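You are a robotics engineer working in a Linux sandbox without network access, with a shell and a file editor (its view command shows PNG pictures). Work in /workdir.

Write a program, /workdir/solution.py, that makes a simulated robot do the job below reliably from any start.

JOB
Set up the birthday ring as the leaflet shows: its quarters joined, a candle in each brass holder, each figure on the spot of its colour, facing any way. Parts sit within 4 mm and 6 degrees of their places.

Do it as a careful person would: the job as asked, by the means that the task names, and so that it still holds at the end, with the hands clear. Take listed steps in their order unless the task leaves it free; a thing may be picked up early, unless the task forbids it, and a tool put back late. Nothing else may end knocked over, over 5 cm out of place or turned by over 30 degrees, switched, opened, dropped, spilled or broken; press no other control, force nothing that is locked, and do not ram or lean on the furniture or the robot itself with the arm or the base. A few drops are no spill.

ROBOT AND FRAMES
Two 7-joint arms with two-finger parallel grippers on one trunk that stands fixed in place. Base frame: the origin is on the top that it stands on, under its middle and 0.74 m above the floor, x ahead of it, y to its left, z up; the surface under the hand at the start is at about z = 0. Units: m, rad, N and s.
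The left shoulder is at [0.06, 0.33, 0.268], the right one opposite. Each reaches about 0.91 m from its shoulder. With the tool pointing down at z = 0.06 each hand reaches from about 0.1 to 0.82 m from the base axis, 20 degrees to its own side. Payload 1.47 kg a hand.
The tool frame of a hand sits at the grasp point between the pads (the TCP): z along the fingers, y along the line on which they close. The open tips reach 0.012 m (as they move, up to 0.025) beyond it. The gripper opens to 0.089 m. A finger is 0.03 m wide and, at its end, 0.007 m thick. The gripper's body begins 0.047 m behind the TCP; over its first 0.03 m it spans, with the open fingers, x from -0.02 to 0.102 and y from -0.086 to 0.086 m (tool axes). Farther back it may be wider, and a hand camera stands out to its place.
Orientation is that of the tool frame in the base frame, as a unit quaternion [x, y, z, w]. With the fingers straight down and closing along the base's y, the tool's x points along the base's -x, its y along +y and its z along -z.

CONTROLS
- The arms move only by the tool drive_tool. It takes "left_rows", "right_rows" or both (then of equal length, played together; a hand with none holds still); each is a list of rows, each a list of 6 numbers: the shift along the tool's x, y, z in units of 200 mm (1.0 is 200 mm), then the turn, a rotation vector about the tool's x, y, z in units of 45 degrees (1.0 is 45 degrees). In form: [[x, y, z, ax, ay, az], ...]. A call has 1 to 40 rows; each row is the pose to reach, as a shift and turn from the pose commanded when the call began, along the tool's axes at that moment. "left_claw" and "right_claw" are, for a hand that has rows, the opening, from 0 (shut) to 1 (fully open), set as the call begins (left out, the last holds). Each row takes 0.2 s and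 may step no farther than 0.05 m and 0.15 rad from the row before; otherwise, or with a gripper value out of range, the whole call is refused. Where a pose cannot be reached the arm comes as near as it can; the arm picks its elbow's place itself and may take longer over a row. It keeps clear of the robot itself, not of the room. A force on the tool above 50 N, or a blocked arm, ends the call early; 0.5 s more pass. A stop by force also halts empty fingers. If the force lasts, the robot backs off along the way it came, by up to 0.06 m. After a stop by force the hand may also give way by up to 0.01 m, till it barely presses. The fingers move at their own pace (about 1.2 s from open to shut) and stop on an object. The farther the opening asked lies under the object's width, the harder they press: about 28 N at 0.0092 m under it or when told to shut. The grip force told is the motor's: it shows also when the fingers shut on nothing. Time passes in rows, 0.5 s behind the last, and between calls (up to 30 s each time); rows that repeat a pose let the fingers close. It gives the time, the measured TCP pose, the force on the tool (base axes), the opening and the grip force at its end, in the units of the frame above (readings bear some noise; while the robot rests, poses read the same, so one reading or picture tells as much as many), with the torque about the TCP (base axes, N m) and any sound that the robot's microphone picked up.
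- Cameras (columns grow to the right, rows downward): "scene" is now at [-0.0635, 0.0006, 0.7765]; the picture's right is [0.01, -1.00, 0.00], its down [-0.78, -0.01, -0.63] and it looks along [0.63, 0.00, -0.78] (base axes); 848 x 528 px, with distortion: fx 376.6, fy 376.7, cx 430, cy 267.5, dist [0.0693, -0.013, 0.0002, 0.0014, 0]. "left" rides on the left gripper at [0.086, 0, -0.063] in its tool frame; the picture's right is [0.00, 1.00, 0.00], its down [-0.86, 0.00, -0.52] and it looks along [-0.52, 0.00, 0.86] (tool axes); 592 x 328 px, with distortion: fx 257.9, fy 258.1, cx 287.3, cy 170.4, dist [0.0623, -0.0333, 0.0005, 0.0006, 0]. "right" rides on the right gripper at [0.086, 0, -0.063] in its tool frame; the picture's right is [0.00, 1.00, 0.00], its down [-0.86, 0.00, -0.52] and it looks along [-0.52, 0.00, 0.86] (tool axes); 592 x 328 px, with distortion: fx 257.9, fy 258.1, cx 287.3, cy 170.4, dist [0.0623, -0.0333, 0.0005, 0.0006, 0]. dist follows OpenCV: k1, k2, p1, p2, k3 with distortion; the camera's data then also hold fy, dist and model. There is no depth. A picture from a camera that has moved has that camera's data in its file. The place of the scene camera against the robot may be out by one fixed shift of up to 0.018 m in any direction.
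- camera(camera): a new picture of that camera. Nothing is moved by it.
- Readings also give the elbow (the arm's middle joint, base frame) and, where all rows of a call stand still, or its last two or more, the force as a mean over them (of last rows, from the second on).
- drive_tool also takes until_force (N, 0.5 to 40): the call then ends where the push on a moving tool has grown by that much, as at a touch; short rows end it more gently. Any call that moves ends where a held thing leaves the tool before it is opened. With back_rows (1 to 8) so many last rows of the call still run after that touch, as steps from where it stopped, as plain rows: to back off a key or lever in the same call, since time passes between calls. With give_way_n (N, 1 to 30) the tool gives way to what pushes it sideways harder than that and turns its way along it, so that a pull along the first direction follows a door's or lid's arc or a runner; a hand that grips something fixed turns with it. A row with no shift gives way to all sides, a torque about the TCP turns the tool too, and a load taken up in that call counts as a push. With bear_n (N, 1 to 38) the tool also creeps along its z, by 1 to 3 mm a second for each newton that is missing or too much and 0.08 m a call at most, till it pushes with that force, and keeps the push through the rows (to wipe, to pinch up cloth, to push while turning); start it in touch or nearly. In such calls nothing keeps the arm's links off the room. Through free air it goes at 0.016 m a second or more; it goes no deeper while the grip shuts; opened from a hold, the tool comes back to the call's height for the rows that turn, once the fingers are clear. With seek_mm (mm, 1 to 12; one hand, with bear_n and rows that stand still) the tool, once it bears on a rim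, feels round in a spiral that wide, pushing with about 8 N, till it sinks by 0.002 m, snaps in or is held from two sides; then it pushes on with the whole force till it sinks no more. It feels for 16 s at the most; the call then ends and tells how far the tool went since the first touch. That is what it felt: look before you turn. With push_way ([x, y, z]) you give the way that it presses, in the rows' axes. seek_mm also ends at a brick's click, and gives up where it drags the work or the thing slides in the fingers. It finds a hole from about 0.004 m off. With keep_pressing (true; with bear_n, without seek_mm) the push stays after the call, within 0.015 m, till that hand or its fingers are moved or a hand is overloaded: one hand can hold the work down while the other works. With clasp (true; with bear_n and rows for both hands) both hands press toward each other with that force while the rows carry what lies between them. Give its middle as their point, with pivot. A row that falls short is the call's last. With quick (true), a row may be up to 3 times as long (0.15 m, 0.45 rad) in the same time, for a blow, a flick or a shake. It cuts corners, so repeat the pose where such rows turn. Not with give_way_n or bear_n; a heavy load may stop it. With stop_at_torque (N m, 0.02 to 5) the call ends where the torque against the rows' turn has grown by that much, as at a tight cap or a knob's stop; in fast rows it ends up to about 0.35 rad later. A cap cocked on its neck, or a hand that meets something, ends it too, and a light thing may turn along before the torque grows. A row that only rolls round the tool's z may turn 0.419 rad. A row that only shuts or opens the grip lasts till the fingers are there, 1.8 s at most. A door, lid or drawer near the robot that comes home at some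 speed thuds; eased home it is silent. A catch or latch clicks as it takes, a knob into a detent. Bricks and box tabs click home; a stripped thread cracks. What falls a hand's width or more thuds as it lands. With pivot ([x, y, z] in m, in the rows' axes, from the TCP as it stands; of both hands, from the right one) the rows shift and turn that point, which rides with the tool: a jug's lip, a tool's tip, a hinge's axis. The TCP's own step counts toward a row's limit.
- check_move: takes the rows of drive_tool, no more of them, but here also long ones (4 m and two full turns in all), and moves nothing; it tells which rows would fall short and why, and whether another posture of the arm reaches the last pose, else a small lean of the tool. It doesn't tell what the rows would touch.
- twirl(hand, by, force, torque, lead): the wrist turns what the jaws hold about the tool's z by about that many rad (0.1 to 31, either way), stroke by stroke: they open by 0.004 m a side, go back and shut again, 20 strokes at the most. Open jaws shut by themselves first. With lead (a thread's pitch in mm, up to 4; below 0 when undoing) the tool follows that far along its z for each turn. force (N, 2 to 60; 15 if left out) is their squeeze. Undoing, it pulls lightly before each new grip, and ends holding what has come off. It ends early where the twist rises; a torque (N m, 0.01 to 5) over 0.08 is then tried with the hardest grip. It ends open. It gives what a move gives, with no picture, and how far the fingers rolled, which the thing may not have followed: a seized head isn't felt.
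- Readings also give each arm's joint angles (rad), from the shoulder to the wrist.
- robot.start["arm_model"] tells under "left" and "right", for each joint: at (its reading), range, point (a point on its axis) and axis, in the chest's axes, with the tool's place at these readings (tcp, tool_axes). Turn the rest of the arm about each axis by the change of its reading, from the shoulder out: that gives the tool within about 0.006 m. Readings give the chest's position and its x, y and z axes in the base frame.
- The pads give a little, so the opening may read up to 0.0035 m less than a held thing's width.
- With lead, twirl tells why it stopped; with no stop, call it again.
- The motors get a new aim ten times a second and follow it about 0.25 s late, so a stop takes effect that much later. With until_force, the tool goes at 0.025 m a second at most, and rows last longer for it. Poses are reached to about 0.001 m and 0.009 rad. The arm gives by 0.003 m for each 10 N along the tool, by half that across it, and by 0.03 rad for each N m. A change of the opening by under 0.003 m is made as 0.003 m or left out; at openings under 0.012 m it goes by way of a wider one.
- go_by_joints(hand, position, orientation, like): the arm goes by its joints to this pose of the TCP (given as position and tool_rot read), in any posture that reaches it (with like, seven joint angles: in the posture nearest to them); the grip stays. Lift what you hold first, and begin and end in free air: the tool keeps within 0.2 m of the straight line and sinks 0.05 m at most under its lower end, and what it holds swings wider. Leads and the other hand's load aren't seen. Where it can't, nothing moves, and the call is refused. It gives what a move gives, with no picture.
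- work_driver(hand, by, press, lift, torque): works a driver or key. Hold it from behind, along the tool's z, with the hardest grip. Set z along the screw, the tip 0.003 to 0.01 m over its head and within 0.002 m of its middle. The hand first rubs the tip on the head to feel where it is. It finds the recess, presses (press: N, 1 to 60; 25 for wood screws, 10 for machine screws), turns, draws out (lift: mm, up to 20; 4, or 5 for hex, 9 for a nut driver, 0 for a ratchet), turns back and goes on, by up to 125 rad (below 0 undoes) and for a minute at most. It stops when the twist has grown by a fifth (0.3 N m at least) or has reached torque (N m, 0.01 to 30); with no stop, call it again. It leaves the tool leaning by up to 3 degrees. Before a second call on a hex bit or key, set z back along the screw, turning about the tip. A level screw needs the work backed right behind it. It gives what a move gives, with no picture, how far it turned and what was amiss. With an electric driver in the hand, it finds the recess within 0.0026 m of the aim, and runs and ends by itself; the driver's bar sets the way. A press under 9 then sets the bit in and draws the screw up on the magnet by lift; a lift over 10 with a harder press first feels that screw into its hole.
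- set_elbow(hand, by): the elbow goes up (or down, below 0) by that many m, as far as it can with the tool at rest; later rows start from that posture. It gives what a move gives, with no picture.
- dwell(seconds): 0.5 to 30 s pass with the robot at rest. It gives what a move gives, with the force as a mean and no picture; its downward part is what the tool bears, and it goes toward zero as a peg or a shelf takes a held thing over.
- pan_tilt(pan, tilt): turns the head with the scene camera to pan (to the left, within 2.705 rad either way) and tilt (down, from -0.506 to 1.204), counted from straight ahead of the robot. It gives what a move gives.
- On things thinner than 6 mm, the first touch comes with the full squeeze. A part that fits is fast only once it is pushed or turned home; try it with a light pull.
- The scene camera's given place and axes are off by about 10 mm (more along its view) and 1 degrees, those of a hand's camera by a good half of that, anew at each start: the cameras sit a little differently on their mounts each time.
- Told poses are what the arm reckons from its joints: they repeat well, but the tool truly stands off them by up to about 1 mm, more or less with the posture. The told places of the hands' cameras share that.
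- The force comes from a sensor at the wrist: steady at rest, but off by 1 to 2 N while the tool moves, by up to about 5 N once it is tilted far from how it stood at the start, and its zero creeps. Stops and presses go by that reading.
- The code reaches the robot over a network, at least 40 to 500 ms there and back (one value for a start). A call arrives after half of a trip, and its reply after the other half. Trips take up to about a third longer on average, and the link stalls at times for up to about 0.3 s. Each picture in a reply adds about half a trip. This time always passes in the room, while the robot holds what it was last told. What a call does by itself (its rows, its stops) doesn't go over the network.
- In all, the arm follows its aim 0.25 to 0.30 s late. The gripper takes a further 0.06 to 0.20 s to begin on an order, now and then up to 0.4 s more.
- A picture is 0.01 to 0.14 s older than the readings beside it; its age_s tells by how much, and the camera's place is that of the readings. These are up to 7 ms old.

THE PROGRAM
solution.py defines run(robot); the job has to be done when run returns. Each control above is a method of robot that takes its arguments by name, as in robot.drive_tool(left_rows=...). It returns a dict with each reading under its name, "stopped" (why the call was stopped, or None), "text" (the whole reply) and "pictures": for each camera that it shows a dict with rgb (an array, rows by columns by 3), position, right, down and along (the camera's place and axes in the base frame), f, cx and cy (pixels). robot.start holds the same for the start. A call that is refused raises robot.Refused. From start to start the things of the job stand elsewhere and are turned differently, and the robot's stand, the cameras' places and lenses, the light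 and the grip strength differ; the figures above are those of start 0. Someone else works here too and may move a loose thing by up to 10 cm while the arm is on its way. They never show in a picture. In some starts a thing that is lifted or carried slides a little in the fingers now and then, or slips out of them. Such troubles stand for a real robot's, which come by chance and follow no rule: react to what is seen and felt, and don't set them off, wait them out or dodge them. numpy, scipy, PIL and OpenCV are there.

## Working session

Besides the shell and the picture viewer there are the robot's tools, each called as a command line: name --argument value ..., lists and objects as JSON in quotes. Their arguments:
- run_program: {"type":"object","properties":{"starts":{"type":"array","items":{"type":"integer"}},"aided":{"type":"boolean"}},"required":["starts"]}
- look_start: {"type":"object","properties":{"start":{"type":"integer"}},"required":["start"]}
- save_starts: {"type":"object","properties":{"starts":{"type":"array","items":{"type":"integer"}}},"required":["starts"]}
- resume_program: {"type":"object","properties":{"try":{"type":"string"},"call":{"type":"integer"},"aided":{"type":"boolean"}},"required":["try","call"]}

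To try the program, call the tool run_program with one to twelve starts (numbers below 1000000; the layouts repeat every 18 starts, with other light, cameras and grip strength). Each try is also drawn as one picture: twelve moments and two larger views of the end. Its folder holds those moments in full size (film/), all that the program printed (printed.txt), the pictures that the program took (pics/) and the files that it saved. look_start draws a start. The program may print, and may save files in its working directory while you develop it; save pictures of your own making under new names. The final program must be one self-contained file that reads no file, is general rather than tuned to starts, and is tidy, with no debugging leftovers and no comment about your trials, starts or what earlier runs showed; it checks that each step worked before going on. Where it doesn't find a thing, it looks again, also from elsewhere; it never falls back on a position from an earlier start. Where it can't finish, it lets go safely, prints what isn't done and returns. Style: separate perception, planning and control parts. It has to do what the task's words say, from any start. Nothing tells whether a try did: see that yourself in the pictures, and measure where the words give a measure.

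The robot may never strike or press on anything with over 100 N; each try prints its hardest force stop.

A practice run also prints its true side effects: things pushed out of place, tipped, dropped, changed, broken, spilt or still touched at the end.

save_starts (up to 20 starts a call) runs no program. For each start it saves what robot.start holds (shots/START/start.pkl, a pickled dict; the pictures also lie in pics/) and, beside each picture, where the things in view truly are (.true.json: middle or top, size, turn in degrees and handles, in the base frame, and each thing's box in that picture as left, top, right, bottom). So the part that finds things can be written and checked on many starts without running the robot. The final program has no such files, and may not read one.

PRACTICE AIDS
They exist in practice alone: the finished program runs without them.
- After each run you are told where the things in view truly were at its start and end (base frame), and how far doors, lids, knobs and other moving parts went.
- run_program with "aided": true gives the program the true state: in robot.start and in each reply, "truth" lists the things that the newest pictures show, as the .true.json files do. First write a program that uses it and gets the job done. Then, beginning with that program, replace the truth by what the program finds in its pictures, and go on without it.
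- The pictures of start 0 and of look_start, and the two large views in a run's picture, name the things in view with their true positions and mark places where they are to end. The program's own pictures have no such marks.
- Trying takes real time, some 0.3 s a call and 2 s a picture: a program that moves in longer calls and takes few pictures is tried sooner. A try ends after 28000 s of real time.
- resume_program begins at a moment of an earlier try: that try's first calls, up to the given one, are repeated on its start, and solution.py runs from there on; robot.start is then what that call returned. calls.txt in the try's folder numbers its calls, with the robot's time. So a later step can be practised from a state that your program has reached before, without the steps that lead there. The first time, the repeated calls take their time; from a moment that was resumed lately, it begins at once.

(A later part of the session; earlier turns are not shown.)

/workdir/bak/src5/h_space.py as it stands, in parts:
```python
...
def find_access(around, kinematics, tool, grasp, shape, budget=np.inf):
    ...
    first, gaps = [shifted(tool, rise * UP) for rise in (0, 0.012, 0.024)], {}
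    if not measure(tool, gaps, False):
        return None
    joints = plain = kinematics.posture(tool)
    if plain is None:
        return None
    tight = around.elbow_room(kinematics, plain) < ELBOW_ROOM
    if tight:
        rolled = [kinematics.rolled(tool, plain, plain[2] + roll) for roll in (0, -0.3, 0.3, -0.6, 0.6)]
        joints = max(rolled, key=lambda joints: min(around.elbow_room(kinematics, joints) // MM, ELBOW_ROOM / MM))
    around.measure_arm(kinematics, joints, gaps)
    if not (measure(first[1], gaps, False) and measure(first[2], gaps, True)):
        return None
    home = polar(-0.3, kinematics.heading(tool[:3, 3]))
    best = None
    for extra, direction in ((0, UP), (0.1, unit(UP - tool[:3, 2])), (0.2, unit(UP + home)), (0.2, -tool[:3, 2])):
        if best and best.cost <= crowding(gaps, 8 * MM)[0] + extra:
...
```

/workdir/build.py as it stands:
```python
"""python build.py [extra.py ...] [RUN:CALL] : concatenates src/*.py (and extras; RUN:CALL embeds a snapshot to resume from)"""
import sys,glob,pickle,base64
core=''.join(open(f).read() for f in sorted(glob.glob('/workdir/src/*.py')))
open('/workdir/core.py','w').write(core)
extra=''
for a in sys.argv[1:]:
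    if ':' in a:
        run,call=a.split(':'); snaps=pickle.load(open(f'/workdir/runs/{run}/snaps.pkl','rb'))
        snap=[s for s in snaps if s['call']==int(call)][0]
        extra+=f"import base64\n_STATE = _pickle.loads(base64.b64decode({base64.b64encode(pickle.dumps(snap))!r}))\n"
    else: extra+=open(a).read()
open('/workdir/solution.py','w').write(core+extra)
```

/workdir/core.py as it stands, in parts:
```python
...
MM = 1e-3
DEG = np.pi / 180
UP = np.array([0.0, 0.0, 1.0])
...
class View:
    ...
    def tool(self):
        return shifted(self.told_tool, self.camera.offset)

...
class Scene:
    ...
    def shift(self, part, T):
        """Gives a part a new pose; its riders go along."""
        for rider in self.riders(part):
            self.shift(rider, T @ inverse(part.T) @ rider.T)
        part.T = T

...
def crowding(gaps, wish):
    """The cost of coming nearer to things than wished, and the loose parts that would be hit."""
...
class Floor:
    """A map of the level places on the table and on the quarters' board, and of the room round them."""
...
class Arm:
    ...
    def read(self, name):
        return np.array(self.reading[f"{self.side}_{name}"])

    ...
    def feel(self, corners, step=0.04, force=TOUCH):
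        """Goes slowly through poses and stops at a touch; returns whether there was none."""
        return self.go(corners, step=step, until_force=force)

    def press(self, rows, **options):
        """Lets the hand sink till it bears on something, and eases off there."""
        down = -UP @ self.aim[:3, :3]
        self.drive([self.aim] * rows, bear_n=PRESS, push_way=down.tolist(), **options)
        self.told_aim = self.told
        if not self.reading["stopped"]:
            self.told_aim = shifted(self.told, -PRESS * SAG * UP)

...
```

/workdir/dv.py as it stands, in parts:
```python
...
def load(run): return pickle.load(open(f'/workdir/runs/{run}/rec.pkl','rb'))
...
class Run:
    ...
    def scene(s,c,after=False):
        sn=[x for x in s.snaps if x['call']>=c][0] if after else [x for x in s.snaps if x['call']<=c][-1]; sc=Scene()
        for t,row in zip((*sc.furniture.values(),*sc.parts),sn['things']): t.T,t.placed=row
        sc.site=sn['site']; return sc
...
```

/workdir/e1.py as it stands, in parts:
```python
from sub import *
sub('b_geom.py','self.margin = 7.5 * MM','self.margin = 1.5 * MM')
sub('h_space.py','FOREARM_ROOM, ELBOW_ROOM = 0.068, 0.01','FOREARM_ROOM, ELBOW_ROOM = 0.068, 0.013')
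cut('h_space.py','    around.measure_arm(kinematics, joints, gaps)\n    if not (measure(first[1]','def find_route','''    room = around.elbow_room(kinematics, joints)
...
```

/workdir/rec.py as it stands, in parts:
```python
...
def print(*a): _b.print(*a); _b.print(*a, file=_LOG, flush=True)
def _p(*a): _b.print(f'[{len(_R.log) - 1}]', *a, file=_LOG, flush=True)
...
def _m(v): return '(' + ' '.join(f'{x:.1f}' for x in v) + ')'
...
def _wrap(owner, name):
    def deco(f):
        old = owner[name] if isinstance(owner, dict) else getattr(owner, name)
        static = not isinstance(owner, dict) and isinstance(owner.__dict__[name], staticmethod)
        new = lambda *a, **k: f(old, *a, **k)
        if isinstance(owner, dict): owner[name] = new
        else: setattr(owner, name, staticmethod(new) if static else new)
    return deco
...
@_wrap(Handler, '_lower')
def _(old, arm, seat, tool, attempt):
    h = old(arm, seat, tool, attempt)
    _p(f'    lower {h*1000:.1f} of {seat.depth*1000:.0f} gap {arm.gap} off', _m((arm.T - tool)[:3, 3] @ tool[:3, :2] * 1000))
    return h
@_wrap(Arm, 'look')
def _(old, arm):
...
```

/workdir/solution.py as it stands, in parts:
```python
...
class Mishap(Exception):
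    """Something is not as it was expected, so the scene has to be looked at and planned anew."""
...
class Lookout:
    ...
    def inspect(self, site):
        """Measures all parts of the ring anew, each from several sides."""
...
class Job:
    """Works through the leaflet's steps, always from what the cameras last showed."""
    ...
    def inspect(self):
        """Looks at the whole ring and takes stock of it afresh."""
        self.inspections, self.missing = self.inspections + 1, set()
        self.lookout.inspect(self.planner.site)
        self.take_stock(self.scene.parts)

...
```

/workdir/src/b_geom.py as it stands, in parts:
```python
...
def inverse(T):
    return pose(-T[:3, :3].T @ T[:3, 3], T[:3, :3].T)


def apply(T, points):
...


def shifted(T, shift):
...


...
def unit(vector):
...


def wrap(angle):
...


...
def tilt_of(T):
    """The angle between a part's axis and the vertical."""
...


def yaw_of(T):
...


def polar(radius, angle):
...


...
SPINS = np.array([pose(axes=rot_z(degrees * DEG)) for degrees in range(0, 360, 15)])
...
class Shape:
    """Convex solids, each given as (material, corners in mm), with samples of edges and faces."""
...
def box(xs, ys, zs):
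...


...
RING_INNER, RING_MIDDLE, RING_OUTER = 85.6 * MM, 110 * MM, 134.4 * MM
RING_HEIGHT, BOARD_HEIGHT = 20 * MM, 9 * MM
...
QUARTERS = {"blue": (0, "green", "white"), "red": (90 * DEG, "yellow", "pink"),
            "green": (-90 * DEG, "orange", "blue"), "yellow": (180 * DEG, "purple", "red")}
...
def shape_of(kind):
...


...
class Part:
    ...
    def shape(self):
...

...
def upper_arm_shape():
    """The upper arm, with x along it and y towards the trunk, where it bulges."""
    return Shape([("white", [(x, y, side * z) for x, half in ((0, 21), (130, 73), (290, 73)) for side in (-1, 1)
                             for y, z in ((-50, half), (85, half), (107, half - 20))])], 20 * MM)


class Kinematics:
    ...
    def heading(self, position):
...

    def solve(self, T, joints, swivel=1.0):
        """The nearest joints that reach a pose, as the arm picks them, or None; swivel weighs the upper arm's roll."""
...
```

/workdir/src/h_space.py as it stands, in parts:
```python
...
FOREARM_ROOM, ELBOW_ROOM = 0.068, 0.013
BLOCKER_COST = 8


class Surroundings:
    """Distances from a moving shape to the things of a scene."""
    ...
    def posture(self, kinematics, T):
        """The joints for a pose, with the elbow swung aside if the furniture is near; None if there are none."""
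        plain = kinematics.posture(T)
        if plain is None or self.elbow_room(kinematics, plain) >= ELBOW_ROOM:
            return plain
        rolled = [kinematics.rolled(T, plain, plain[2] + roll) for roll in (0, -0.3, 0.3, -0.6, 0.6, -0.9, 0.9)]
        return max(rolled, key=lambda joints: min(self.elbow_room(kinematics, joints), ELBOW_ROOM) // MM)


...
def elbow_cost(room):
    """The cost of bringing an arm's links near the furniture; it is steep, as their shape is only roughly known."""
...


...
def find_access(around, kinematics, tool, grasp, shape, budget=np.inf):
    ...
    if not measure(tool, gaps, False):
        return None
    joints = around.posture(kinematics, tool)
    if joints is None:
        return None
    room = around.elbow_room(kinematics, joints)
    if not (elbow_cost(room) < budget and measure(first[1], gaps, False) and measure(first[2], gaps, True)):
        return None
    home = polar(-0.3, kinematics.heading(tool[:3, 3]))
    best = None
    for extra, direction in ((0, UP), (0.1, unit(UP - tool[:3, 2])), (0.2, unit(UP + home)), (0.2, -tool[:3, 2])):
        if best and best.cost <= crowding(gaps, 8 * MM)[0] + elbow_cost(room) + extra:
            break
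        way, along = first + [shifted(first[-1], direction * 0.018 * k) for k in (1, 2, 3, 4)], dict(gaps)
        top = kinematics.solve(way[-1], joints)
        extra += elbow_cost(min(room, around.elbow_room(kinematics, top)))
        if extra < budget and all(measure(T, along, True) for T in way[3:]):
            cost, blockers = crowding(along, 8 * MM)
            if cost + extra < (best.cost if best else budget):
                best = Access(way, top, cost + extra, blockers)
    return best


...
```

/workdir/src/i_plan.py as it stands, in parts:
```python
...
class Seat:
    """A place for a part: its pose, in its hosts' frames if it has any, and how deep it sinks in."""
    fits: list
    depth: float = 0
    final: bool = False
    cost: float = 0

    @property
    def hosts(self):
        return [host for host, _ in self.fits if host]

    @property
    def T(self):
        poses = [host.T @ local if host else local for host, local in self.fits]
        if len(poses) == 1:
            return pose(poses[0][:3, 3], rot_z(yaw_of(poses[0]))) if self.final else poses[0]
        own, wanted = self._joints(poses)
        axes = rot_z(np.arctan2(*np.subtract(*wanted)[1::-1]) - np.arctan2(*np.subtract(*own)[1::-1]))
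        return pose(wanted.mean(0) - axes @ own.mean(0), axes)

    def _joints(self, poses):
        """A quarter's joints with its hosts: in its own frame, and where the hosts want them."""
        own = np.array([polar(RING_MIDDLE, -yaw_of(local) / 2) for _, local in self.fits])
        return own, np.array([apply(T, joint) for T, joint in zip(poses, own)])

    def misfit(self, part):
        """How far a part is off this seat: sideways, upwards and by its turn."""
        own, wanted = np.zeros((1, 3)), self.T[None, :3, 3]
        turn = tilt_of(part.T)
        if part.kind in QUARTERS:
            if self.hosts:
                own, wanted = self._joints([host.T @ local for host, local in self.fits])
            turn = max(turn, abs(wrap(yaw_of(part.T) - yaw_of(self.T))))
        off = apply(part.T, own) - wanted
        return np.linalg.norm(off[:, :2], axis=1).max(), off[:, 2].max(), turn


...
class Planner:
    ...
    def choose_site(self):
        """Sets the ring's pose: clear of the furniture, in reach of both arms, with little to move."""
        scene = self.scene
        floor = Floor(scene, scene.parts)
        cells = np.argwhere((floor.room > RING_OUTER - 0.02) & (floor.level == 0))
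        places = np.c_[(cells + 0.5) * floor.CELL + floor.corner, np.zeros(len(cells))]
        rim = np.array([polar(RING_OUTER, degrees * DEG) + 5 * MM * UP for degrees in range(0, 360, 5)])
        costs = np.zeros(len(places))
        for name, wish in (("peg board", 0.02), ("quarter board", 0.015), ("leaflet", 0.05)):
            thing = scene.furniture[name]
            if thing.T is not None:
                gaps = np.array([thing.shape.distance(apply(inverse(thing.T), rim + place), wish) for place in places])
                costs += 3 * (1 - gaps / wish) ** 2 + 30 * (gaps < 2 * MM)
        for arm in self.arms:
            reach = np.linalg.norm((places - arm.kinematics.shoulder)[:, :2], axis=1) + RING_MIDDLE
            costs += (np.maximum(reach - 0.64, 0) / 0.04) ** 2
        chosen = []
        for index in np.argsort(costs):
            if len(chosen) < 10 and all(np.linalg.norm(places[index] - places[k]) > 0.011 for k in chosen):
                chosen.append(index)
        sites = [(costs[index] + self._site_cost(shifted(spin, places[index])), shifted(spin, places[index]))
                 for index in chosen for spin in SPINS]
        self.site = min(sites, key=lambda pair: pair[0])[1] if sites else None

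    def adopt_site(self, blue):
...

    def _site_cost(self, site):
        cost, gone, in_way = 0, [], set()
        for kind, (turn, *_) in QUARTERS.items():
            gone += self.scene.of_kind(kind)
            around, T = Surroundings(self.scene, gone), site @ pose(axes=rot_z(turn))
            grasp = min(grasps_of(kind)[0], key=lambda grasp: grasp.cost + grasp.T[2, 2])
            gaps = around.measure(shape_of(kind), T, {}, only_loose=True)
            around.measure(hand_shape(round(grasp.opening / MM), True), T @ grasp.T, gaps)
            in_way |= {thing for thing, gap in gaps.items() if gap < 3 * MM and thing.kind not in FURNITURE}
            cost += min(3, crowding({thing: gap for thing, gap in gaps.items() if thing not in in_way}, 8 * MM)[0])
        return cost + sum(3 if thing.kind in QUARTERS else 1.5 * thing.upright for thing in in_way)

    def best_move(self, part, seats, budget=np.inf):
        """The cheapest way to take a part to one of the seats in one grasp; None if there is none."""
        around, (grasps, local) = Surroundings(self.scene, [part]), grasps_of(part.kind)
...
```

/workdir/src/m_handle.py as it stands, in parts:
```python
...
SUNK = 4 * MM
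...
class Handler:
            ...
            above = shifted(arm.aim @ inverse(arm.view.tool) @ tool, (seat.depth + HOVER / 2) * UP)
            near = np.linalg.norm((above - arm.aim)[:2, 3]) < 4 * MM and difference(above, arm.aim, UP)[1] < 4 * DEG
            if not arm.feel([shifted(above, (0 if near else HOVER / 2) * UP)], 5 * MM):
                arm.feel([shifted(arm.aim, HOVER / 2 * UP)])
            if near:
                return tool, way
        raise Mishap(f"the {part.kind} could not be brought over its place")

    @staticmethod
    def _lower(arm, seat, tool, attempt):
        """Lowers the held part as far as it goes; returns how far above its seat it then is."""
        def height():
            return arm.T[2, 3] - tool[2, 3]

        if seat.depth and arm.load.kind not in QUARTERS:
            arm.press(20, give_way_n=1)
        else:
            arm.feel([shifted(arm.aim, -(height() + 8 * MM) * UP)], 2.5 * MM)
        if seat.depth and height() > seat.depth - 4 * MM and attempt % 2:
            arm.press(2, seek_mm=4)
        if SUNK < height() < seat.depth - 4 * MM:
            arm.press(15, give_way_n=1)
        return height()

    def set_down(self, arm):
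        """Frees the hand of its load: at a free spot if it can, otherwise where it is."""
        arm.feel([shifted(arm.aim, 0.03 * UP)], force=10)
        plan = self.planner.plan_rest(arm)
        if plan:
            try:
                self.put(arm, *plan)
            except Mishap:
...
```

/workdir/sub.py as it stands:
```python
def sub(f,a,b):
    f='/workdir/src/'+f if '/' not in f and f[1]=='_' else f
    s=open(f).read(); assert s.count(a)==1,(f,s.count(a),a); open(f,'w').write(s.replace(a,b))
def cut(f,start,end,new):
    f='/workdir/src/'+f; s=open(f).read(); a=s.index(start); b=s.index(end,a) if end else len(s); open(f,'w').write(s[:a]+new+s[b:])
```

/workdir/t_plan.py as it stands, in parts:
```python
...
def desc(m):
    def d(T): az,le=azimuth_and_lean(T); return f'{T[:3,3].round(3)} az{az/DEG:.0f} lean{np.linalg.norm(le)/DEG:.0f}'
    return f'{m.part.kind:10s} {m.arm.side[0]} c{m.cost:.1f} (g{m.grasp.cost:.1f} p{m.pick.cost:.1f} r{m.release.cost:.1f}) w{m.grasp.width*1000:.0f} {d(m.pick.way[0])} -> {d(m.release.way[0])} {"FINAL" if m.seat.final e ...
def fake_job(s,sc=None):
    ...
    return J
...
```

View /workdir/v/a.png

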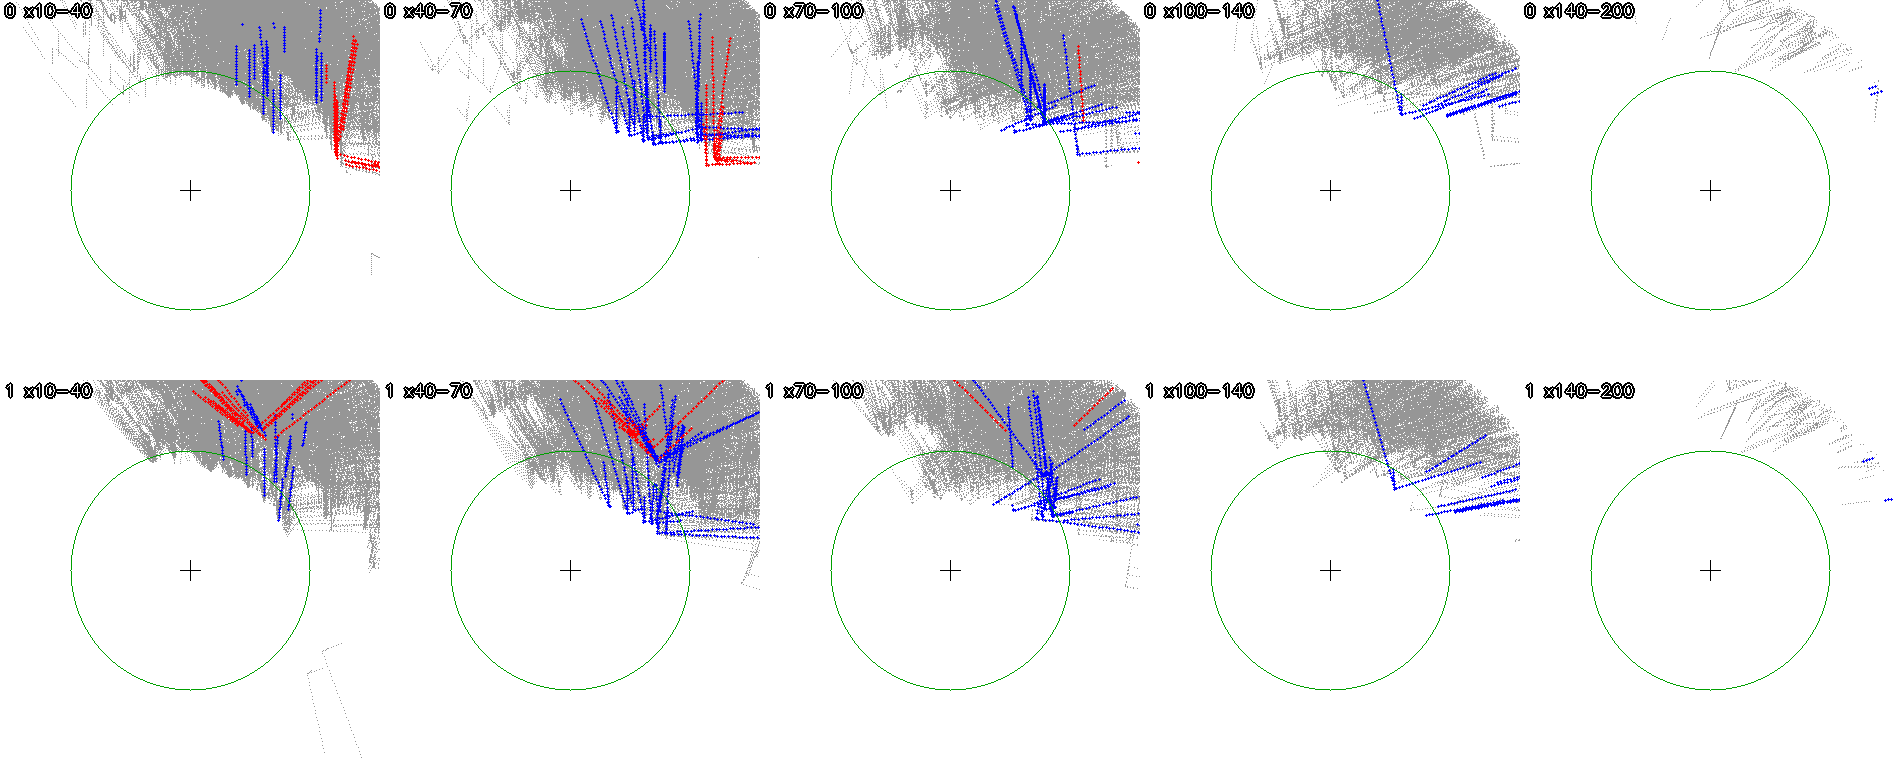

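```bash
cd /workdir && cat > t36.py <<'E'
from dv import *
rows=pickle.load(open('v/arm_rows.pkl','rb'))
out=[]
for run,i,h,F,t,e,j in rows:
    if F and t==0: continue
    e=e*(1,1,1 if h=='left' else -1); m=(e[:,1]>95)&(e[:,0]>25)&(e[:,1]<200)
    if m.any():
        q=e[m]; s=q[:,2]-0.4*q[:,0]; k=s.argmin()
        out.append((s[k].round(),run,i,h[0],F,q[k].round(),j[:4].round(2)))
out.sort(key=lambda r:r[0])
for o in out[:45]: print(*o)
E
python t36.py
```

```text
-101.0 014_start27 282 l 0 [ 56. 197. -79.] [-0.71 -0.6   0.48  2.61]
-66.0 014_start27 283 l 0 [ 35. 198. -52.] [-0.57 -0.56  0.35  2.61]
-44.0 019_start54 2 l 0 [ 29. 199. -32.] [-0.83 -0.69  0.46  1.89]
-25.0 014_start27 99 l 0 [123. 180.  24.] [0.35 1.36 0.62 0.77]
-24.0 014_start27 97 l 0 [121. 181.  25.] [0.34 1.35 0.63 0.78]
-24.0 014_start27 98 l 0 [122. 181.  24.] [0.35 1.36 0.63 0.78]
-14.0 022_start57 126 r 0 [137. 135.  41.] [-0.05  1.26  0.6   0.71]
-13.0 022_start57 125 r 0 [137. 135.  42.] [-0.05  1.26  0.61  0.71]
-10.0 022_start57 123 r 0 [137. 135.  45.] [-0.05  1.24  0.61  0.69]
-6.0 014_start46 64 r 9 [ 76. 199.  25.] [0.08 1.23 0.72 1.17]
-5.0 014_start46 79 r 0 [ 73. 200.  25.] [0.07 1.22 0.72 1.21]
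-5.0 014_start46 80 r 0 [ 74. 200.  24.] [0.07 1.23 0.72 1.2 ]
-4.0 016_start52 476 r 0 [ 90. 134.  32.] [-0.02  1.21  0.7   1.26]
-3.0 016_start52 475 r 0 [ 89. 134.  32.] [-0.02  1.2   0.7   1.26]
-1.0 013_start28 95 r 0 [ 72. 108.  28.] [0.17 1.18 0.54 1.17]
-0.0 013_start28 94 r 0 [ 72. 108.  28.] [0.17 1.17 0.53 1.17]
-0.0 016_start52 473 r 0 [ 83. 197.  33.] [-0.04  1.17  0.71  1.28]
0.0 022_start68 179 l 0 [ 36. 199.  15.] [-0.36  1.13  0.89  1.18]
1.0 013_start28 79 r 8 [ 73. 106.  30.] [0.18 1.16 0.51 1.18]
1.0 014_start27 236 l 0 [ 74. 143.  31.] [ 0.2   1.15 -0.31  0.8 ]
1.0 022_start68 176 l 0 [ 32. 200.  14.] [-0.37  1.09  0.92  1.18]
1.0 022_start68 178 l 0 [ 35. 199.  15.] [-0.36  1.12  0.89  1.17]
2.0 014_start27 235 l 0 [ 74. 143.  31.] [ 0.2   1.14 -0.31  0.8 ]
3.0 014_start27 137 l 0 [ 35. 160.  17.] [-0.07  1.06  0.59  1.4 ]
3.0 016_start52 374 l 7 [ 25. 175.  13.] [-0.36  1.03  0.84  1.31]
4.0 014_start27 127 l 0 [ 36. 159.  19.] [-0.06  1.04  0.58  1.41]
4.0 014_start27 128 l 0 [ 36. 159.  19.] [-0.06  1.04  0.57  1.41]
4.0 014_start27 139 l 0 [ 33. 160.  18.] [-0.08  1.03  0.6   1.42]
4.0 016_start52 286 l 15 [ 25. 192.  14.] [-0.33  1.    0.91  1.15]
4.0 016_start52 346 l 19 [ 25. 183.  14.] [-0.35  0.99  0.92  1.18]
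4.0 016_start52 371 l 0 [ 25. 181.  14.] [-0.35  0.98  0.91  1.19]
4.0 016_start52 638 l 0 [ 26. 149.  14.] [-0.42  1.    0.59  1.21]
4.0 016_start52 639 l 0 [ 25. 152.  14.] [-0.42  1.    0.59  1.21]
4.0 022_start52 282 l 23 [ 29. 200.  15.] [-0.3   1.02  0.92  1.05]
5.0 014_start27 95 l 0 [ 77. 141.  36.] [0.24 1.12 0.67 1.  ]
5.0 014_start27 126 l 0 [ 34. 160.  19.] [-0.07  1.01  0.58  1.43]
5.0 014_start27 131 l 0 [ 33. 160.  18.] [-0.08  1.02  0.59  1.42]
5.0 014_start27 132 l 0 [ 34. 160.  18.] [-0.08  1.02  0.59  1.42]
5.0 014_start27 133 l 0 [ 33. 160.  18.] [-0.08  1.02  0.59  1.43]
5.0 014_start27 136 l 0 [ 34. 160.  18.] [-0.08  1.02  0.59  1.42]
5.0 016_start52 375 l 7 [ 25. 181.  15.] [-0.35  0.97  0.9   1.2 ]
5.0 016_start52 636 l 0 [ 26. 144.  16.] [-0.44  0.96  0.61  1.22]
5.0 022_start68 174 l 0 [ 37. 199.  19.] [-0.34  1.04  0.97  1.05]
5.0 022_start68 182 l 0 [ 33. 199.  19.] [-0.36  1.    0.95  1.11]
6.0 014_start27 101 l 0 [ 78. 140.  37.] [0.24 1.1  0.65 1.01]
```

```bash
cd /workdir && cp -r src bak/src8 && python - <<'E'
from sub import *
# upper arm
sub('b_geom.py','''    return Shape([("white", [(x, y, side * z) for x, half in ((0, 21), (130, 73), (290, 73)) for side in (-1, 1)
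                             for y, z in ((-50, half), (85, half), (107, half - 20))])], 20 * MM)
''','''    link = [(x, y, side * z) for x, half in ((0, 21), (130, 73), (290, 73)) for side in (-1, 1)
            for y, z in ((-50, half), (85, half), (107, half - 20))]
    return Shape([("white", link), ("white", box((20, 130), (0, 124), (-28, 28)))], 20 * MM)
''')
sub('h_space.py','for roll in (0, -0.3, 0.3, -0.6, 0.6, -0.9, 0.9)]','for roll in (0, -0.3, 0.3, -0.6, 0.6)]')

# honest height of a quarter
sub('i_plan.py','''        own, wanted = np.zeros((1, 3)), self.T[None, :3, 3]
        turn = tilt_of(part.T)
        if part.kind in QUARTERS:
            if self.hosts:
                own, wanted = self._joints([host.T @ local for host, local in self.fits])
            turn = max(turn, abs(wrap(yaw_of(part.T) - yaw_of(self.T))))
        off = apply(part.T, own) - wanted
        return np.linalg.norm(off[:, :2], axis=1).max(), off[:, 2].max(), turn
''','''        own, wanted = np.zeros((1, 3)), self.T[None, :3, 3]
        height, turn = part.T[2, 3] - self.T[2, 3], tilt_of(part.T)
        if part.kind in QUARTERS:
            if self.hosts:
                own, wanted = self._joints([host.T @ local for host, local in self.fits])
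            height = apply(part.T, [polar(RING_MIDDLE, end * DEG) for end in (-45, 45)])[:, 2].max()
            turn = max(turn, abs(wrap(yaw_of(part.T) - yaw_of(self.T))))
        return np.linalg.norm((apply(part.T, own) - wanted)[:, :2], axis=1).max(), height, turn
''')
E
cat > t37.py <<'E'
from dv import *
import re
# heights of the quarters' ends in all snapshots
H=[]
for run in sorted([f[5:-10] for f in glob.glob('runs/*/snaps.pkl') if f[5:8]>='013']):
    sn=pickle.load(open(f'runs/{run}/snaps.pkl','rb')); h=[]
    for s in sn:
        for T,placed in s['things'][5:9]:
            if placed: h.append(apply(T,[polar(RING_MIDDLE,e*DEG) for e in(-45,45)])[:,2].max()*1000)
    if h: print(run,np.percentile(h,[0,50,90,100]).round(1))
E
python t37.py
```

```text
013_start19 [-1.4  0.2  0.9  1.8]
013_start22 [-0.4  0.6  1.9  2.4]
013_start23 [-0.6  0.5  1.2  1.6]
013_start24 [-1.   0.   1.   2.1]
013_start28 [-1.2  0.2  0.7  1.5]
013_start31 [-0.8 -0.   0.6  2.2]
014_start25 [-1.7  0.3  1.2  2.1]
014_start27 [-0.7  0.3  1.1  1.7]
014_start30 [-1.1  0.2  0.9  1.6]
014_start40 [-0.8  0.5  1.2  2.6]
014_start46 [-1.6  0.1  0.9  2.2]
016_start38 [-1.7 -0.2  0.4  0.8]
019_start54 [-1.1  0.2  0.8  2.5]
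022_start52 [-1.3  0.5  1.1  2.3]
022_start57 [-1.4  0.3  1.1  1.6]
022_start62 [-2.9 -0.2  8.9 10.3]
022_start65 [-0.9  0.3  1.1  2.6]
022_start68 [-0.6  0.5  1.1  3. ]
022_start69 [-1.3  0.1  0.9  1.6]
```

```bash
cd /workdir && python - <<'E'
from sub import *
sub('b_geom.py','''    @property
    def upright(self):
        return tilt_of(self.T) < 20 * DEG
''','''    @property
    def upright(self):
        return tilt_of(self.T) < 20 * DEG

    def offsets(self, points):
        """The level ways to points from the nearest places of the box round this thing."""
        local = apply(inverse(self.T), points) - self.shape.middle
        return (local - np.clip(local, -self.shape.half_size, self.shape.half_size)) @ self.T[:3, :3].T * (1, 1, 0)
''')
cut('i_plan.py','''        floor = Floor(scene, scene.parts)
        cells''','''        for arm in self.arms:
            reach''','''        floor = Floor(scene, scene.parts)
        cells = np.argwhere(np.kron((floor.room > RING_OUTER - 0.02) & (floor.level == 0), np.ones((8, 8))))
        places = np.c_[(cells + 0.5) * floor.CELL / 8 + floor.corner, np.zeros(len(cells))]
        costs = np.zeros(len(places))
        for name, wish in (("peg board", 0.02), ("quarter board", 0.015), ("leaflet", 0.05)):
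            if scene.furniture[name].T is not None:
                gaps = np.linalg.norm(scene.furniture[name].offsets(places), axis=1) - RING_OUTER
                costs += 3 * np.maximum(1 - gaps / wish, 0) ** 2 + 10 * np.maximum(1 - gaps / (6 * MM), 0) ** 2
''')
sub('i_plan.py','''        chosen = []
        for index in np.argsort(costs):
            if len(chosen) < 10 and all(np.linalg.norm(places[index] - places[k]) > 0.011 for k in chosen):
                chosen.append(index)
        sites = [(costs[index] + self._site_cost(shifted(spin, places[index])), shifted(spin, places[index]))
                 for index in chosen for spin in SPINS]
        self.site = min(sites, key=lambda pair: pair[0])[1] if sites else None
''','''        sites, left = [], np.argsort(costs)
        while len(left) and len(sites) < 10 * len(SPINS):
            place = places[left[0]]
            sites += [(costs[left[0]] + self._site_cost(shifted(spin, place)), shifted(spin, place)) for spin in SPINS]
            left = left[np.linalg.norm(places[left] - place, axis=1) > 0.011]
        self.site = min(sites, key=lambda pair: pair[0])[1] if sites else None
''')
sub('i_plan.py','''    def _site_cost(self, site):
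        cost, gone, in_way = 0, [], set()
''','''    def _site_cost(self, site):
        """What hinders the quarters at a site; only the first of them can be set close to the tall peg board."""
        cost, gone, in_way, board = 0, [], set(), self.scene.furniture["peg board"]
''')
sub('i_plan.py','''            cost += min(3, crowding({thing: gap for thing, gap in gaps.items() if thing not in in_way}, 8 * MM)[0])
''','''            cost += min(3, crowding({thing: gap for thing, gap in gaps.items() if thing not in in_way}, 8 * MM)[0])
            if kind != "blue" and board.T is not None:
                gap = np.linalg.norm(board.offsets(apply(T, shape_of(kind).corners)), axis=1).min()
                cost += (4 if kind == "yellow" else 2) * max(0, 1 - gap / 0.01)
''')

sub('m_handle.py','''    @staticmethod
    def _lower(arm, seat, tool, attempt):
        """Lowers the held part as far as it goes; returns how far above its seat it then is."""
        def height():
            return arm.T[2, 3] - tool[2, 3]

        if seat.depth and arm.load.kind not in QUARTERS:
            arm.press(20, give_way_n=1)
        else:
            arm.feel([shifted(arm.aim, -(height() + 8 * MM) * UP)], 2.5 * MM)
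        if seat.depth and height() > seat.depth - 4 * MM and attempt % 2:
            arm.press(2, seek_mm=4)
        if SUNK < height() < seat.depth - 4 * MM:
            arm.press(15, give_way_n=1)
        return height()
''','''    def _lower(self, arm, seat, tool, attempt):
        """Lowers the held part as far as it goes; returns how far above its seat it then is."""
        def height():
            return arm.T[2, 3] - tool[2, 3]

        def sink():
            arm.feel([shifted(arm.aim, -(height() + 8 * MM) * UP)], 2.5 * MM)

        quarter = arm.load.kind in QUARTERS
        if seat.depth and not quarter:
            arm.press(20, give_way_n=1)
        else:
            sink()
        if seat.depth and height() > seat.depth - 4 * MM and attempt % 2:
            arm.press(2, seek_mm=4)
        if SUNK < height() < seat.depth - 4 * MM:
            arm.press(15, give_way_n=1)
        for _ in range(4 if quarter and seat.final else 0):
            if height() < 2.5 * MM or not self._draw_off_board(arm, seat, height()):
                break
            sink()
        return height()

    def _draw_off_board(self, arm, seat, height):
        """Draws a quarter aside, with those that it has joined, if it may lie on a board's edge; returns if so."""
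        low = height < (BOARD_HEIGHT + RING_HEIGHT) / 2
        board = self.scene.furniture["quarter board" if low else "peg board"]
        if (board.T is None or (seat.hosts and not low)
                or np.linalg.norm(board.offsets(apply(seat.T, arm.load.shape.corners)), axis=1).min() > 8 * MM):
            return False
        arm.feel([shifted(arm.T, (max(board.shape.corners[:, 2].max() - height, 0) + 1.5 * MM) * UP)], force=10)
        start = arm.T
        arm.feel([shifted(arm.aim, 2 * MM * unit(board.offsets(seat.T[:3, 3])))], force=6)
        for part in self.scene.parts:
            if part.placed and part.kind in QUARTERS:
                self.scene.shift(part, shifted(part.T, (arm.T - start)[:3, 3] * (1, 1, 0)))
        return True
''')
sub('/workdir/rec.py','''def _(old, arm, seat, tool, attempt):
    h = old(arm, seat, tool, attempt)
''','''def _(old, self, arm, seat, tool, attempt):
    h = old(self, arm, seat, tool, attempt)
''')
sub('/workdir/rec.py','''@_wrap(Arm, 'look')''','''@_wrap(Handler, '_draw_off_board')
def _(old, self, arm, seat, height):
    T = arm.T; r = old(self, arm, seat, height)
    _p(f'    !! draw off at {height*1000:.1f}', r, _m((arm.T - T)[:3, 3] * 1000), _m(arm.read("ft_force")))
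    return r
@_wrap(Arm, 'look')''')
E
python build.py rec.py && cat > t38.py <<'E'
from t_plan import *
for s in map(int,sys.argv[1:]):
    J=fake_job(s); t=time.time(); J.planner.choose_site(); S=J.planner.site; f=J.scene.furniture
    o=f['peg board'].offsets(S[:3,3])
    print(s,S[:2,3].round(4),round(yaw_of(S)/DEG),[round((np.linalg.norm(f[n].offsets(S[:3,3]))-RING_OUTER)*1000,1) for n in('peg board','quarter board','leaflet')],'peg at',round(wrap(np.arctan2(-o[1],-o[0])-yaw_of(S))/DEG),f'{time.time()-t:.1f}s')
E
python t38.py 0 1 2 3 8 12 13 14
```

```text
0 [0.5018 0.0022] 30 [np.float64(20.4), np.float64(29.1), np.float64(32.1)] peg at 58 1.6s
1 [0.4568 0.0157] 30 [np.float64(17.5), np.float64(13.4), np.float64(49.4)] peg at 60 0.8s
2 [ 0.4913 -0.0013] 0 [np.float64(40.3), np.float64(32.7), np.float64(39.5)] peg at 89 0.6s
3 [ 0.4978 -0.0118] 60 [np.float64(18.8), np.float64(15.5), np.float64(35.0)] peg at 31 0.6s
8 [0.4502 0.0267] 45 [np.float64(4.4), np.float64(4.6), np.float64(32.9)] peg at 45 0.7s
12 [ 0.4728 -0.0013] 30 [np.float64(34.4), np.float64(21.0), np.float64(78.4)] peg at 60 0.5s
13 [0.5538 0.0288] 120 [np.float64(5.0), np.float64(5.0), np.float64(95.5)] peg at -30 0.7s
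14 [0.4908 0.0002] 15 [np.float64(30.8), np.float64(21.7), np.float64(39.7)] peg at 75 0.6s
```

```bash
cd /workdir && grep -l "slipped" runs/*/printed.txt | tr '\n' ' '; python - <<'E'
from dv import *
for f in sorted(glob.glob('runs/0[12]*/rec.pkl')):
    run=f.split('/')[1]; log=load(run); prev=None
    for i,row in enumerate(log):
        if row is None: continue
        n,kw,r=row
        if n=='camera' or isinstance(r,str): continue
        if 'left the tool' in r.get('text',''):
            h='left' if 'left_rows' in kw or kw.get('hand')=='left' else 'right'
            print(run,i,n,np.round(prev[h+'_position'],3),np.round(r[h+'_position'],3),r['time_s'])
        prev=r
E
```

```text
runs/011_start14/printed.txt runs/011_start17/printed.txt runs/016_start38/printed.txt runs/019_start54/printed.txt runs/022_start52/printed.txt 011_start14 180 drive_tool [0.677 0.317 0.047] [0.676 0.317 0.123] 372.1
011_start14 196 drive_tool [0.668 0.32  0.049] [0.668 0.322 0.105] 406.5
011_start17 111 drive_tool [ 0.658 -0.144  0.033] [ 0.659 -0.145  0.076] 264.1
016_start38 94 drive_tool [0.49  0.009 0.026] [0.491 0.009 0.078] 195.3
016_start38 113 drive_tool [0.488 0.013 0.026] [0.488 0.014 0.088] 231.2
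016_start38 132 drive_tool [0.468 0.018 0.026] [0.468 0.018 0.109] 268.1
019_start54 114 go_by_joints [ 0.665 -0.267  0.131] [ 0.603 -0.149  0.126] 210.7
022_start52 75 drive_tool [0.636 0.446 0.033] [0.641 0.444 0.077] 177.4
```

```bash
cd /workdir && python - <<'E'
from sub import *
sub('b_geom.py','''    def offsets(self, points):
        """The level ways to points from the nearest places of the box round this thing."""
        local = apply(inverse(self.T), points) - self.shape.middle
        return (local - np.clip(local, -self.shape.half_size, self.shape.half_size)) @ self.T[:3, :3].T * (1, 1, 0)
''','''    def offsets(self, points, inset=0):
        """The level ways to points from the nearest places of the box round this thing, less an inset."""
        local, half = apply(inverse(self.T), points) - self.shape.middle, self.shape.half_size - inset
        return (local - np.clip(local, -half, half)) * (1, 1, 0) @ self.T[:3, :3].T
''')
sub('h_space.py','''BLOCKER_COST = 8
''','''BLOCKER_COST = 8
# What is let fall within this distance of the table's edge may go over it.
BRINK = 0.08
''')
sub('h_space.py','''    home = polar(-0.3, kinematics.heading(tool[:3, 3]))
    best = None
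    for extra, direction in ((0, UP), (0.1, unit(UP - tool[:3, 2])), (0.2, unit(UP + home)), (0.2, -tool[:3, 2])):
        if best and best.cost <= crowding(gaps, 8 * MM)[0] + elbow_cost(room) + extra:
            break
        way, along = first + [shifted(first[-1], direction * 0.018 * k) for k in (1, 2, 3, 4)], dict(gaps)
        top = kinematics.solve(way[-1], joints)
''','''    home, inward = polar(-0.3, kinematics.heading(tool[:3, 3])), -unit(around.table.offsets(tool[:3, 3], BRINK))
    best = None
    for extra, direction in ((0, UP + inward), (0, UP + inward / 2), (0, UP),
                             (0.1, UP - tool[:3, 2]), (0.2, UP + home), (0.2, -tool[:3, 2]))[0 if inward.any() else 2:]:
        way, along = first + [shifted(first[-1], unit(direction) * 0.018 * k) for k in (1, 2, 3, 4)], dict(gaps)
        extra += 8 * np.linalg.norm(around.table.offsets(way[-1][:3, 3], BRINK))
        if best and best.cost <= crowding(gaps, 8 * MM)[0] + elbow_cost(room) + extra:
            continue
        top = kinematics.solve(way[-1], joints)
''')
sub('/workdir/t_plan.py','''+''.join(f' {n}-roll''','''+' out'+str(((m.pick.way[-1]-m.pick.way[0])[:3,3]*1000).round())*int(np.linalg.norm(m.pick.way[-1][:2,3]-m.pick.way[0][:2,3])>0.01)+''.join(f' {n}-roll''')
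E
python build.py rec.py && bash t_planall.sh | cut -c1-210
```

```text
== start 0 site [.5018 .0022] 30
 moves 21 10s {1: 39, 3: 3} 
== start 1 site [.4567 .0157] 30
 boat r c7.1 (g2.4 p.1 r.0) w40 [.532 .092 .028] az100 lean55 -> [.62 .061 .036] az-90 lean40 tilt0 out 1 1 .2+.0s
 heart r c7.7 (g2.9 p.9 r.0) w38 [.449 .093 .029] az67 lean46 -> [.626 -.081 .056] az-75 lean50 tilt0 out[-21. -48. 74.] pick-roll.80 3 3 .1+.5s
 moves 22 4s {1: 41, 3: 3} 
== start 2 site [.4913 -.0013] 0
 house r c7.6 (g2.9 p.1 r.0) w37 [.495 .086 .029] az60 lean47 -> [.64 .078 .049] az-90 lean50 tilt0 out pick-roll.88 1 1 .0+.0s
 moves 21 2s {1: 42} 
== start 3 site [.4978 -.0118] 60
 moves 20 2s {1: 40} 
== start 4 site [.4798 -.0018] 0
 holder l c5.8 (g.0 p.6 r.0) w21 [.666 .438 .032] az88 lean6 -> [.587 .1 .031] az-0 lean3 tilt77 out[-. -51. 75.] 1 1 5.0+.0s
 moves 22 8s {1: 44} 
== start 5 site [.4838 .0002] 15
 moves 21 5s {1: 40, 3: 2} 
== start 6 site [.4863 .0002] 0
 boat r c6.7 (g2.4 p.1 r.4) w40 [.471 .11 .029] az90 lean45 -> [.55 -.243 .042] az60 lean50 tilt0 out 1 1 .0+.0s
 moves 22 4s {1: 43, 3: 1} 
== start 7 site [.4738 -.0008] 0
 holder l c9.1 (g.0 p2.9 r.2) w21 [.721 .388 .03] az1 lean21 -> [.54 -.02 .03] az-0 lean23 tilt77 out[-43. -27. 75.] 1 1 3.8+.0s
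 moves 22 8s {1: 44} 
== start 8 site [.4503 .0267] 45
 heart l c11.4 (g2.9 p.1 r.1) w38 [.524 .126 .027] az-79 lean4 -> [.62 .052 .028] az-90 lean5 tilt95 out 1 1 1.2+.0s
 heart r c7.1 (g2.4 p.2 r.0) w38 [.62 .035 .027] az90 lean45 -> [.62 .06 .053] az-90 lean50 tilt0 out 1 1 .1+.0s
 house l c5.5 (g.9 p2.0 r.0) w12 [.474 .405 .051] az-37 lean41 -> [.354 -.018 .057] az-60 lean40 FINAL out[38. -28. 79.] 1 3 .2+.0s
 moves 22 5s {1: 41, 3: 3} 
== start 9 site [.4733 -.0018] 30
 green r c8.6 (g4.0 p2.5 r.1) w52 [.718 -.306 .038] az61 lean27 -> [.501 -.288 .04] az4 lean30 tilt0 out[-51. -. 75.] 1 1 2.0+.0s
 holder l c5.8 (g.6 p2.4 r.1) w21 [.451 .409 .044] az-86 lean39 -> [.383 -.057 .049] az0 lean40 FINAL out 1 3 1.0+.1s
 moves 22 12s {1: 42, 3: 2} 
== start 10 site [.4688 .0052] 0
 holder l c5.4 (g.0 p.1 r.0) w21 [.679 .124 .03] az-93 lean8 -> [.465 .085 .031] az45 lean3 tilt77 out 1 1 9.3+.0s
 house l c6.8 (g2.9 p.1 r.0) w37 [.558 .073 .03] az55 lean46 -> [.609 .081 .049] az-120 lean50 tilt0 out 3 1 4.3+.4s
 holder l c9.0 (g1.2 p1.9 r.0) w21 [.57 .437 .036] az-86 lean34 -> [.457 .083 .036] az-45 lean33 tilt77 out[. -51. 75.] 1 3 4.1+.0s
 moves 26 36s {1: 47, 3: 5} 
== start 11 site [.4973 .0047] 0
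 moves 21 4s {1: 40, 3: 2} 
== start 12 site [.4728 -.0013] 30
 moves 21 4s {1: 41, 3: 1} 
== start 13 site [.5538 .0287] 120
 holder l c1.3 (g.0 p.2 r.0) w21 [.663 .074 .042] az-21 lean1 -> [.38 .12 .041] az-30 lean0 tilt0 out 1 1 27.4+.0s
 holder l c2.2 (g.6 p1.0 r.3) w21 [.678 .254 .049] az-13 lean9 -> [.614 -.07 .049] az-30 lean10 FINAL out 1 1 11.2+.0s
 moves 22 44s {1: 42, 3: 2} 
== start 14 site [.4908 .0002] 15
 moves 20 2s {1: 39, 3: 1} 
== start 15 site [.4868 -.0053] 15
 fish l c6.3 (g2.3 p2.8 r.0) w40 [.443 .411 .06] az-86 lean20 -> [.465 -.112 .066] az-0 lean20 FINAL out[. -13. 95.] 1 3 .2+.1s
 moves 20 2s {1: 36, 3: 4} 
== start 16 site [.4828 .0002] 0
 holder l c8.9 (g1.2 p1.6 r.2) w21 [.636 .43 .032] az-85 lean15 -> [.486 .102 .032] az-42 lean15 tilt77 out[. -51. 75.] 1 1 6.0+.0s
 house l c9.0 (g1.8 p.3 r.2) w37 [.687 .095 .026] az-70 lean5 -> [.629 .08 .026] az180 lean5 tilt95 out[-51. -. 75.] 1 1 1.0+.0s
 house l c6.1 (g2.4 p.2 r.0) w37 [.622 .08 .028] az-0 lean45 -> [.63 .083 .046] az-120 lean50 tilt0 out pick-roll-.67 1 1 .0+.0s
 moves 24 13s {1: 47, 3: 1} 
== start 17 site [.4963 -.0008] 30
 moves 20 2s {1: 39, 3: 1} 
```

```bash
cd /workdir && python build.py rec.py 022_start62:143 && cat >> solution.py <<'E'
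_old_attempt = Job.attempt
def _attempt(job, m):
    if m.part.kind not in QUARTERS:
        job.inspect(); raise Mishap("end of the experiment")
    _old_attempt(job, m)
Job.attempt = _attempt
E
sed -n 140,146p runs/022_start62/calls.txt | cut -c1-100
```

```text
140 274.8 s drive_tool
141 276.2 s drive_tool
142 280.8 s drive_tool
143 281.0 s camera
144 283.2 s go_by_joints
145 285.1 s go_by_joints
146 285.3 s camera
```

resume_program --try "022_start62" --call 143

```text
start 62: the program ran to its end; ended at 418 s after 80 calls; force stops 0; side effects: none; picture: runs/023_start62/film.png
truly, at the start (base frame, m): blue ring quarter middle [0.463, 0.03, 0.01], turned -142.0 degrees; green ring quarter middle [0.633, -0.219, 0.019], turned 92.0 degrees; yellow ring quarter middle [0.438, -0.226, 0.019], turned 92.0 degrees; red ring quarter middle [0.536, -0.222, 0.019], turned 92.0 degrees; brass candle holder middle [0.712, 0.199, 0.015], turned -92.0 degrees; beeswax candle middle [0.449, 0.192, 0.05], turned 90.0 degrees; brass candle holder middle [0.67, 0.192, 0.02], turned -101.0 degrees; beeswax candle middle [0.449, 0.254, 0.05], turned 90.0 degrees; brass candle holder middle [0.714, 0.35, 0.015], turned 164.0 degrees; beeswax candle middle [0.449, 0.316, 0.05], turned 90.0 degrees; brass candle holder middle [0.671, 0.378, 0.021], turned 90.0 degrees; beeswax candle middle [0.449, 0.378, 0.05], turned 90.0 degrees; wooden number four middle [0.523, 0.254, 0.042], turned 90.0 degrees; wooden sailing boat middle [0.597, 0.192, 0.042], turned 90.0 degrees; wooden fish middle [0.523, 0.378, 0.032], turned 90.0 degrees; wooden lighthouse middle [0.597, 0.316, 0.044], turned 90.0 degrees
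truly, at the end (base frame, m): blue ring quarter middle [0.53, 0.099, 0.01], turned -44.0 degrees; green ring quarter middle [0.534, -0.039, 0.01], turned -134.0 degrees; yellow ring quarter middle [0.396, -0.042, 0.01], turned 136.0 degrees; red ring quarter middle [0.392, 0.096, 0.01], turned 47.0 degrees; brass candle holder middle [0.712, 0.199, 0.015], turned -92.0 degrees; beeswax candle middle [0.449, 0.192, 0.05], turned 90.0 degrees; brass candle holder middle [0.67, 0.192, 0.02], turned -101.0 degrees; beeswax candle middle [0.449, 0.254, 0.05], turned 90.0 degrees; brass candle holder middle [0.714, 0.35, 0.015], turned 164.0 degrees; beeswax candle middle [0.449, 0.316, 0.05], turned 90.0 degrees; brass candle holder middle [0.671, 0.378, 0.021], turned 90.0 degrees; beeswax candle middle [0.449, 0.378, 0.05], turned 90.0 degrees; wooden number four middle [0.523, 0.254, 0.042], turned 90.0 degrees; wooden sailing boat middle [0.597, 0.192, 0.042], turned 90.0 degrees; wooden fish middle [0.523, 0.378, 0.032], turned 90.0 degrees; wooden lighthouse middle [0.597, 0.316, 0.044], turned 90.0 degrees
Cannot go on: end of the experiment.
Not in place: star, boat, tree, lighthouse, house, four, heart, fish, holder, holder, holder, holder, candle, candle, candle, candle.
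224 calls, 22 pictures, 239s real, cpu 7s
```

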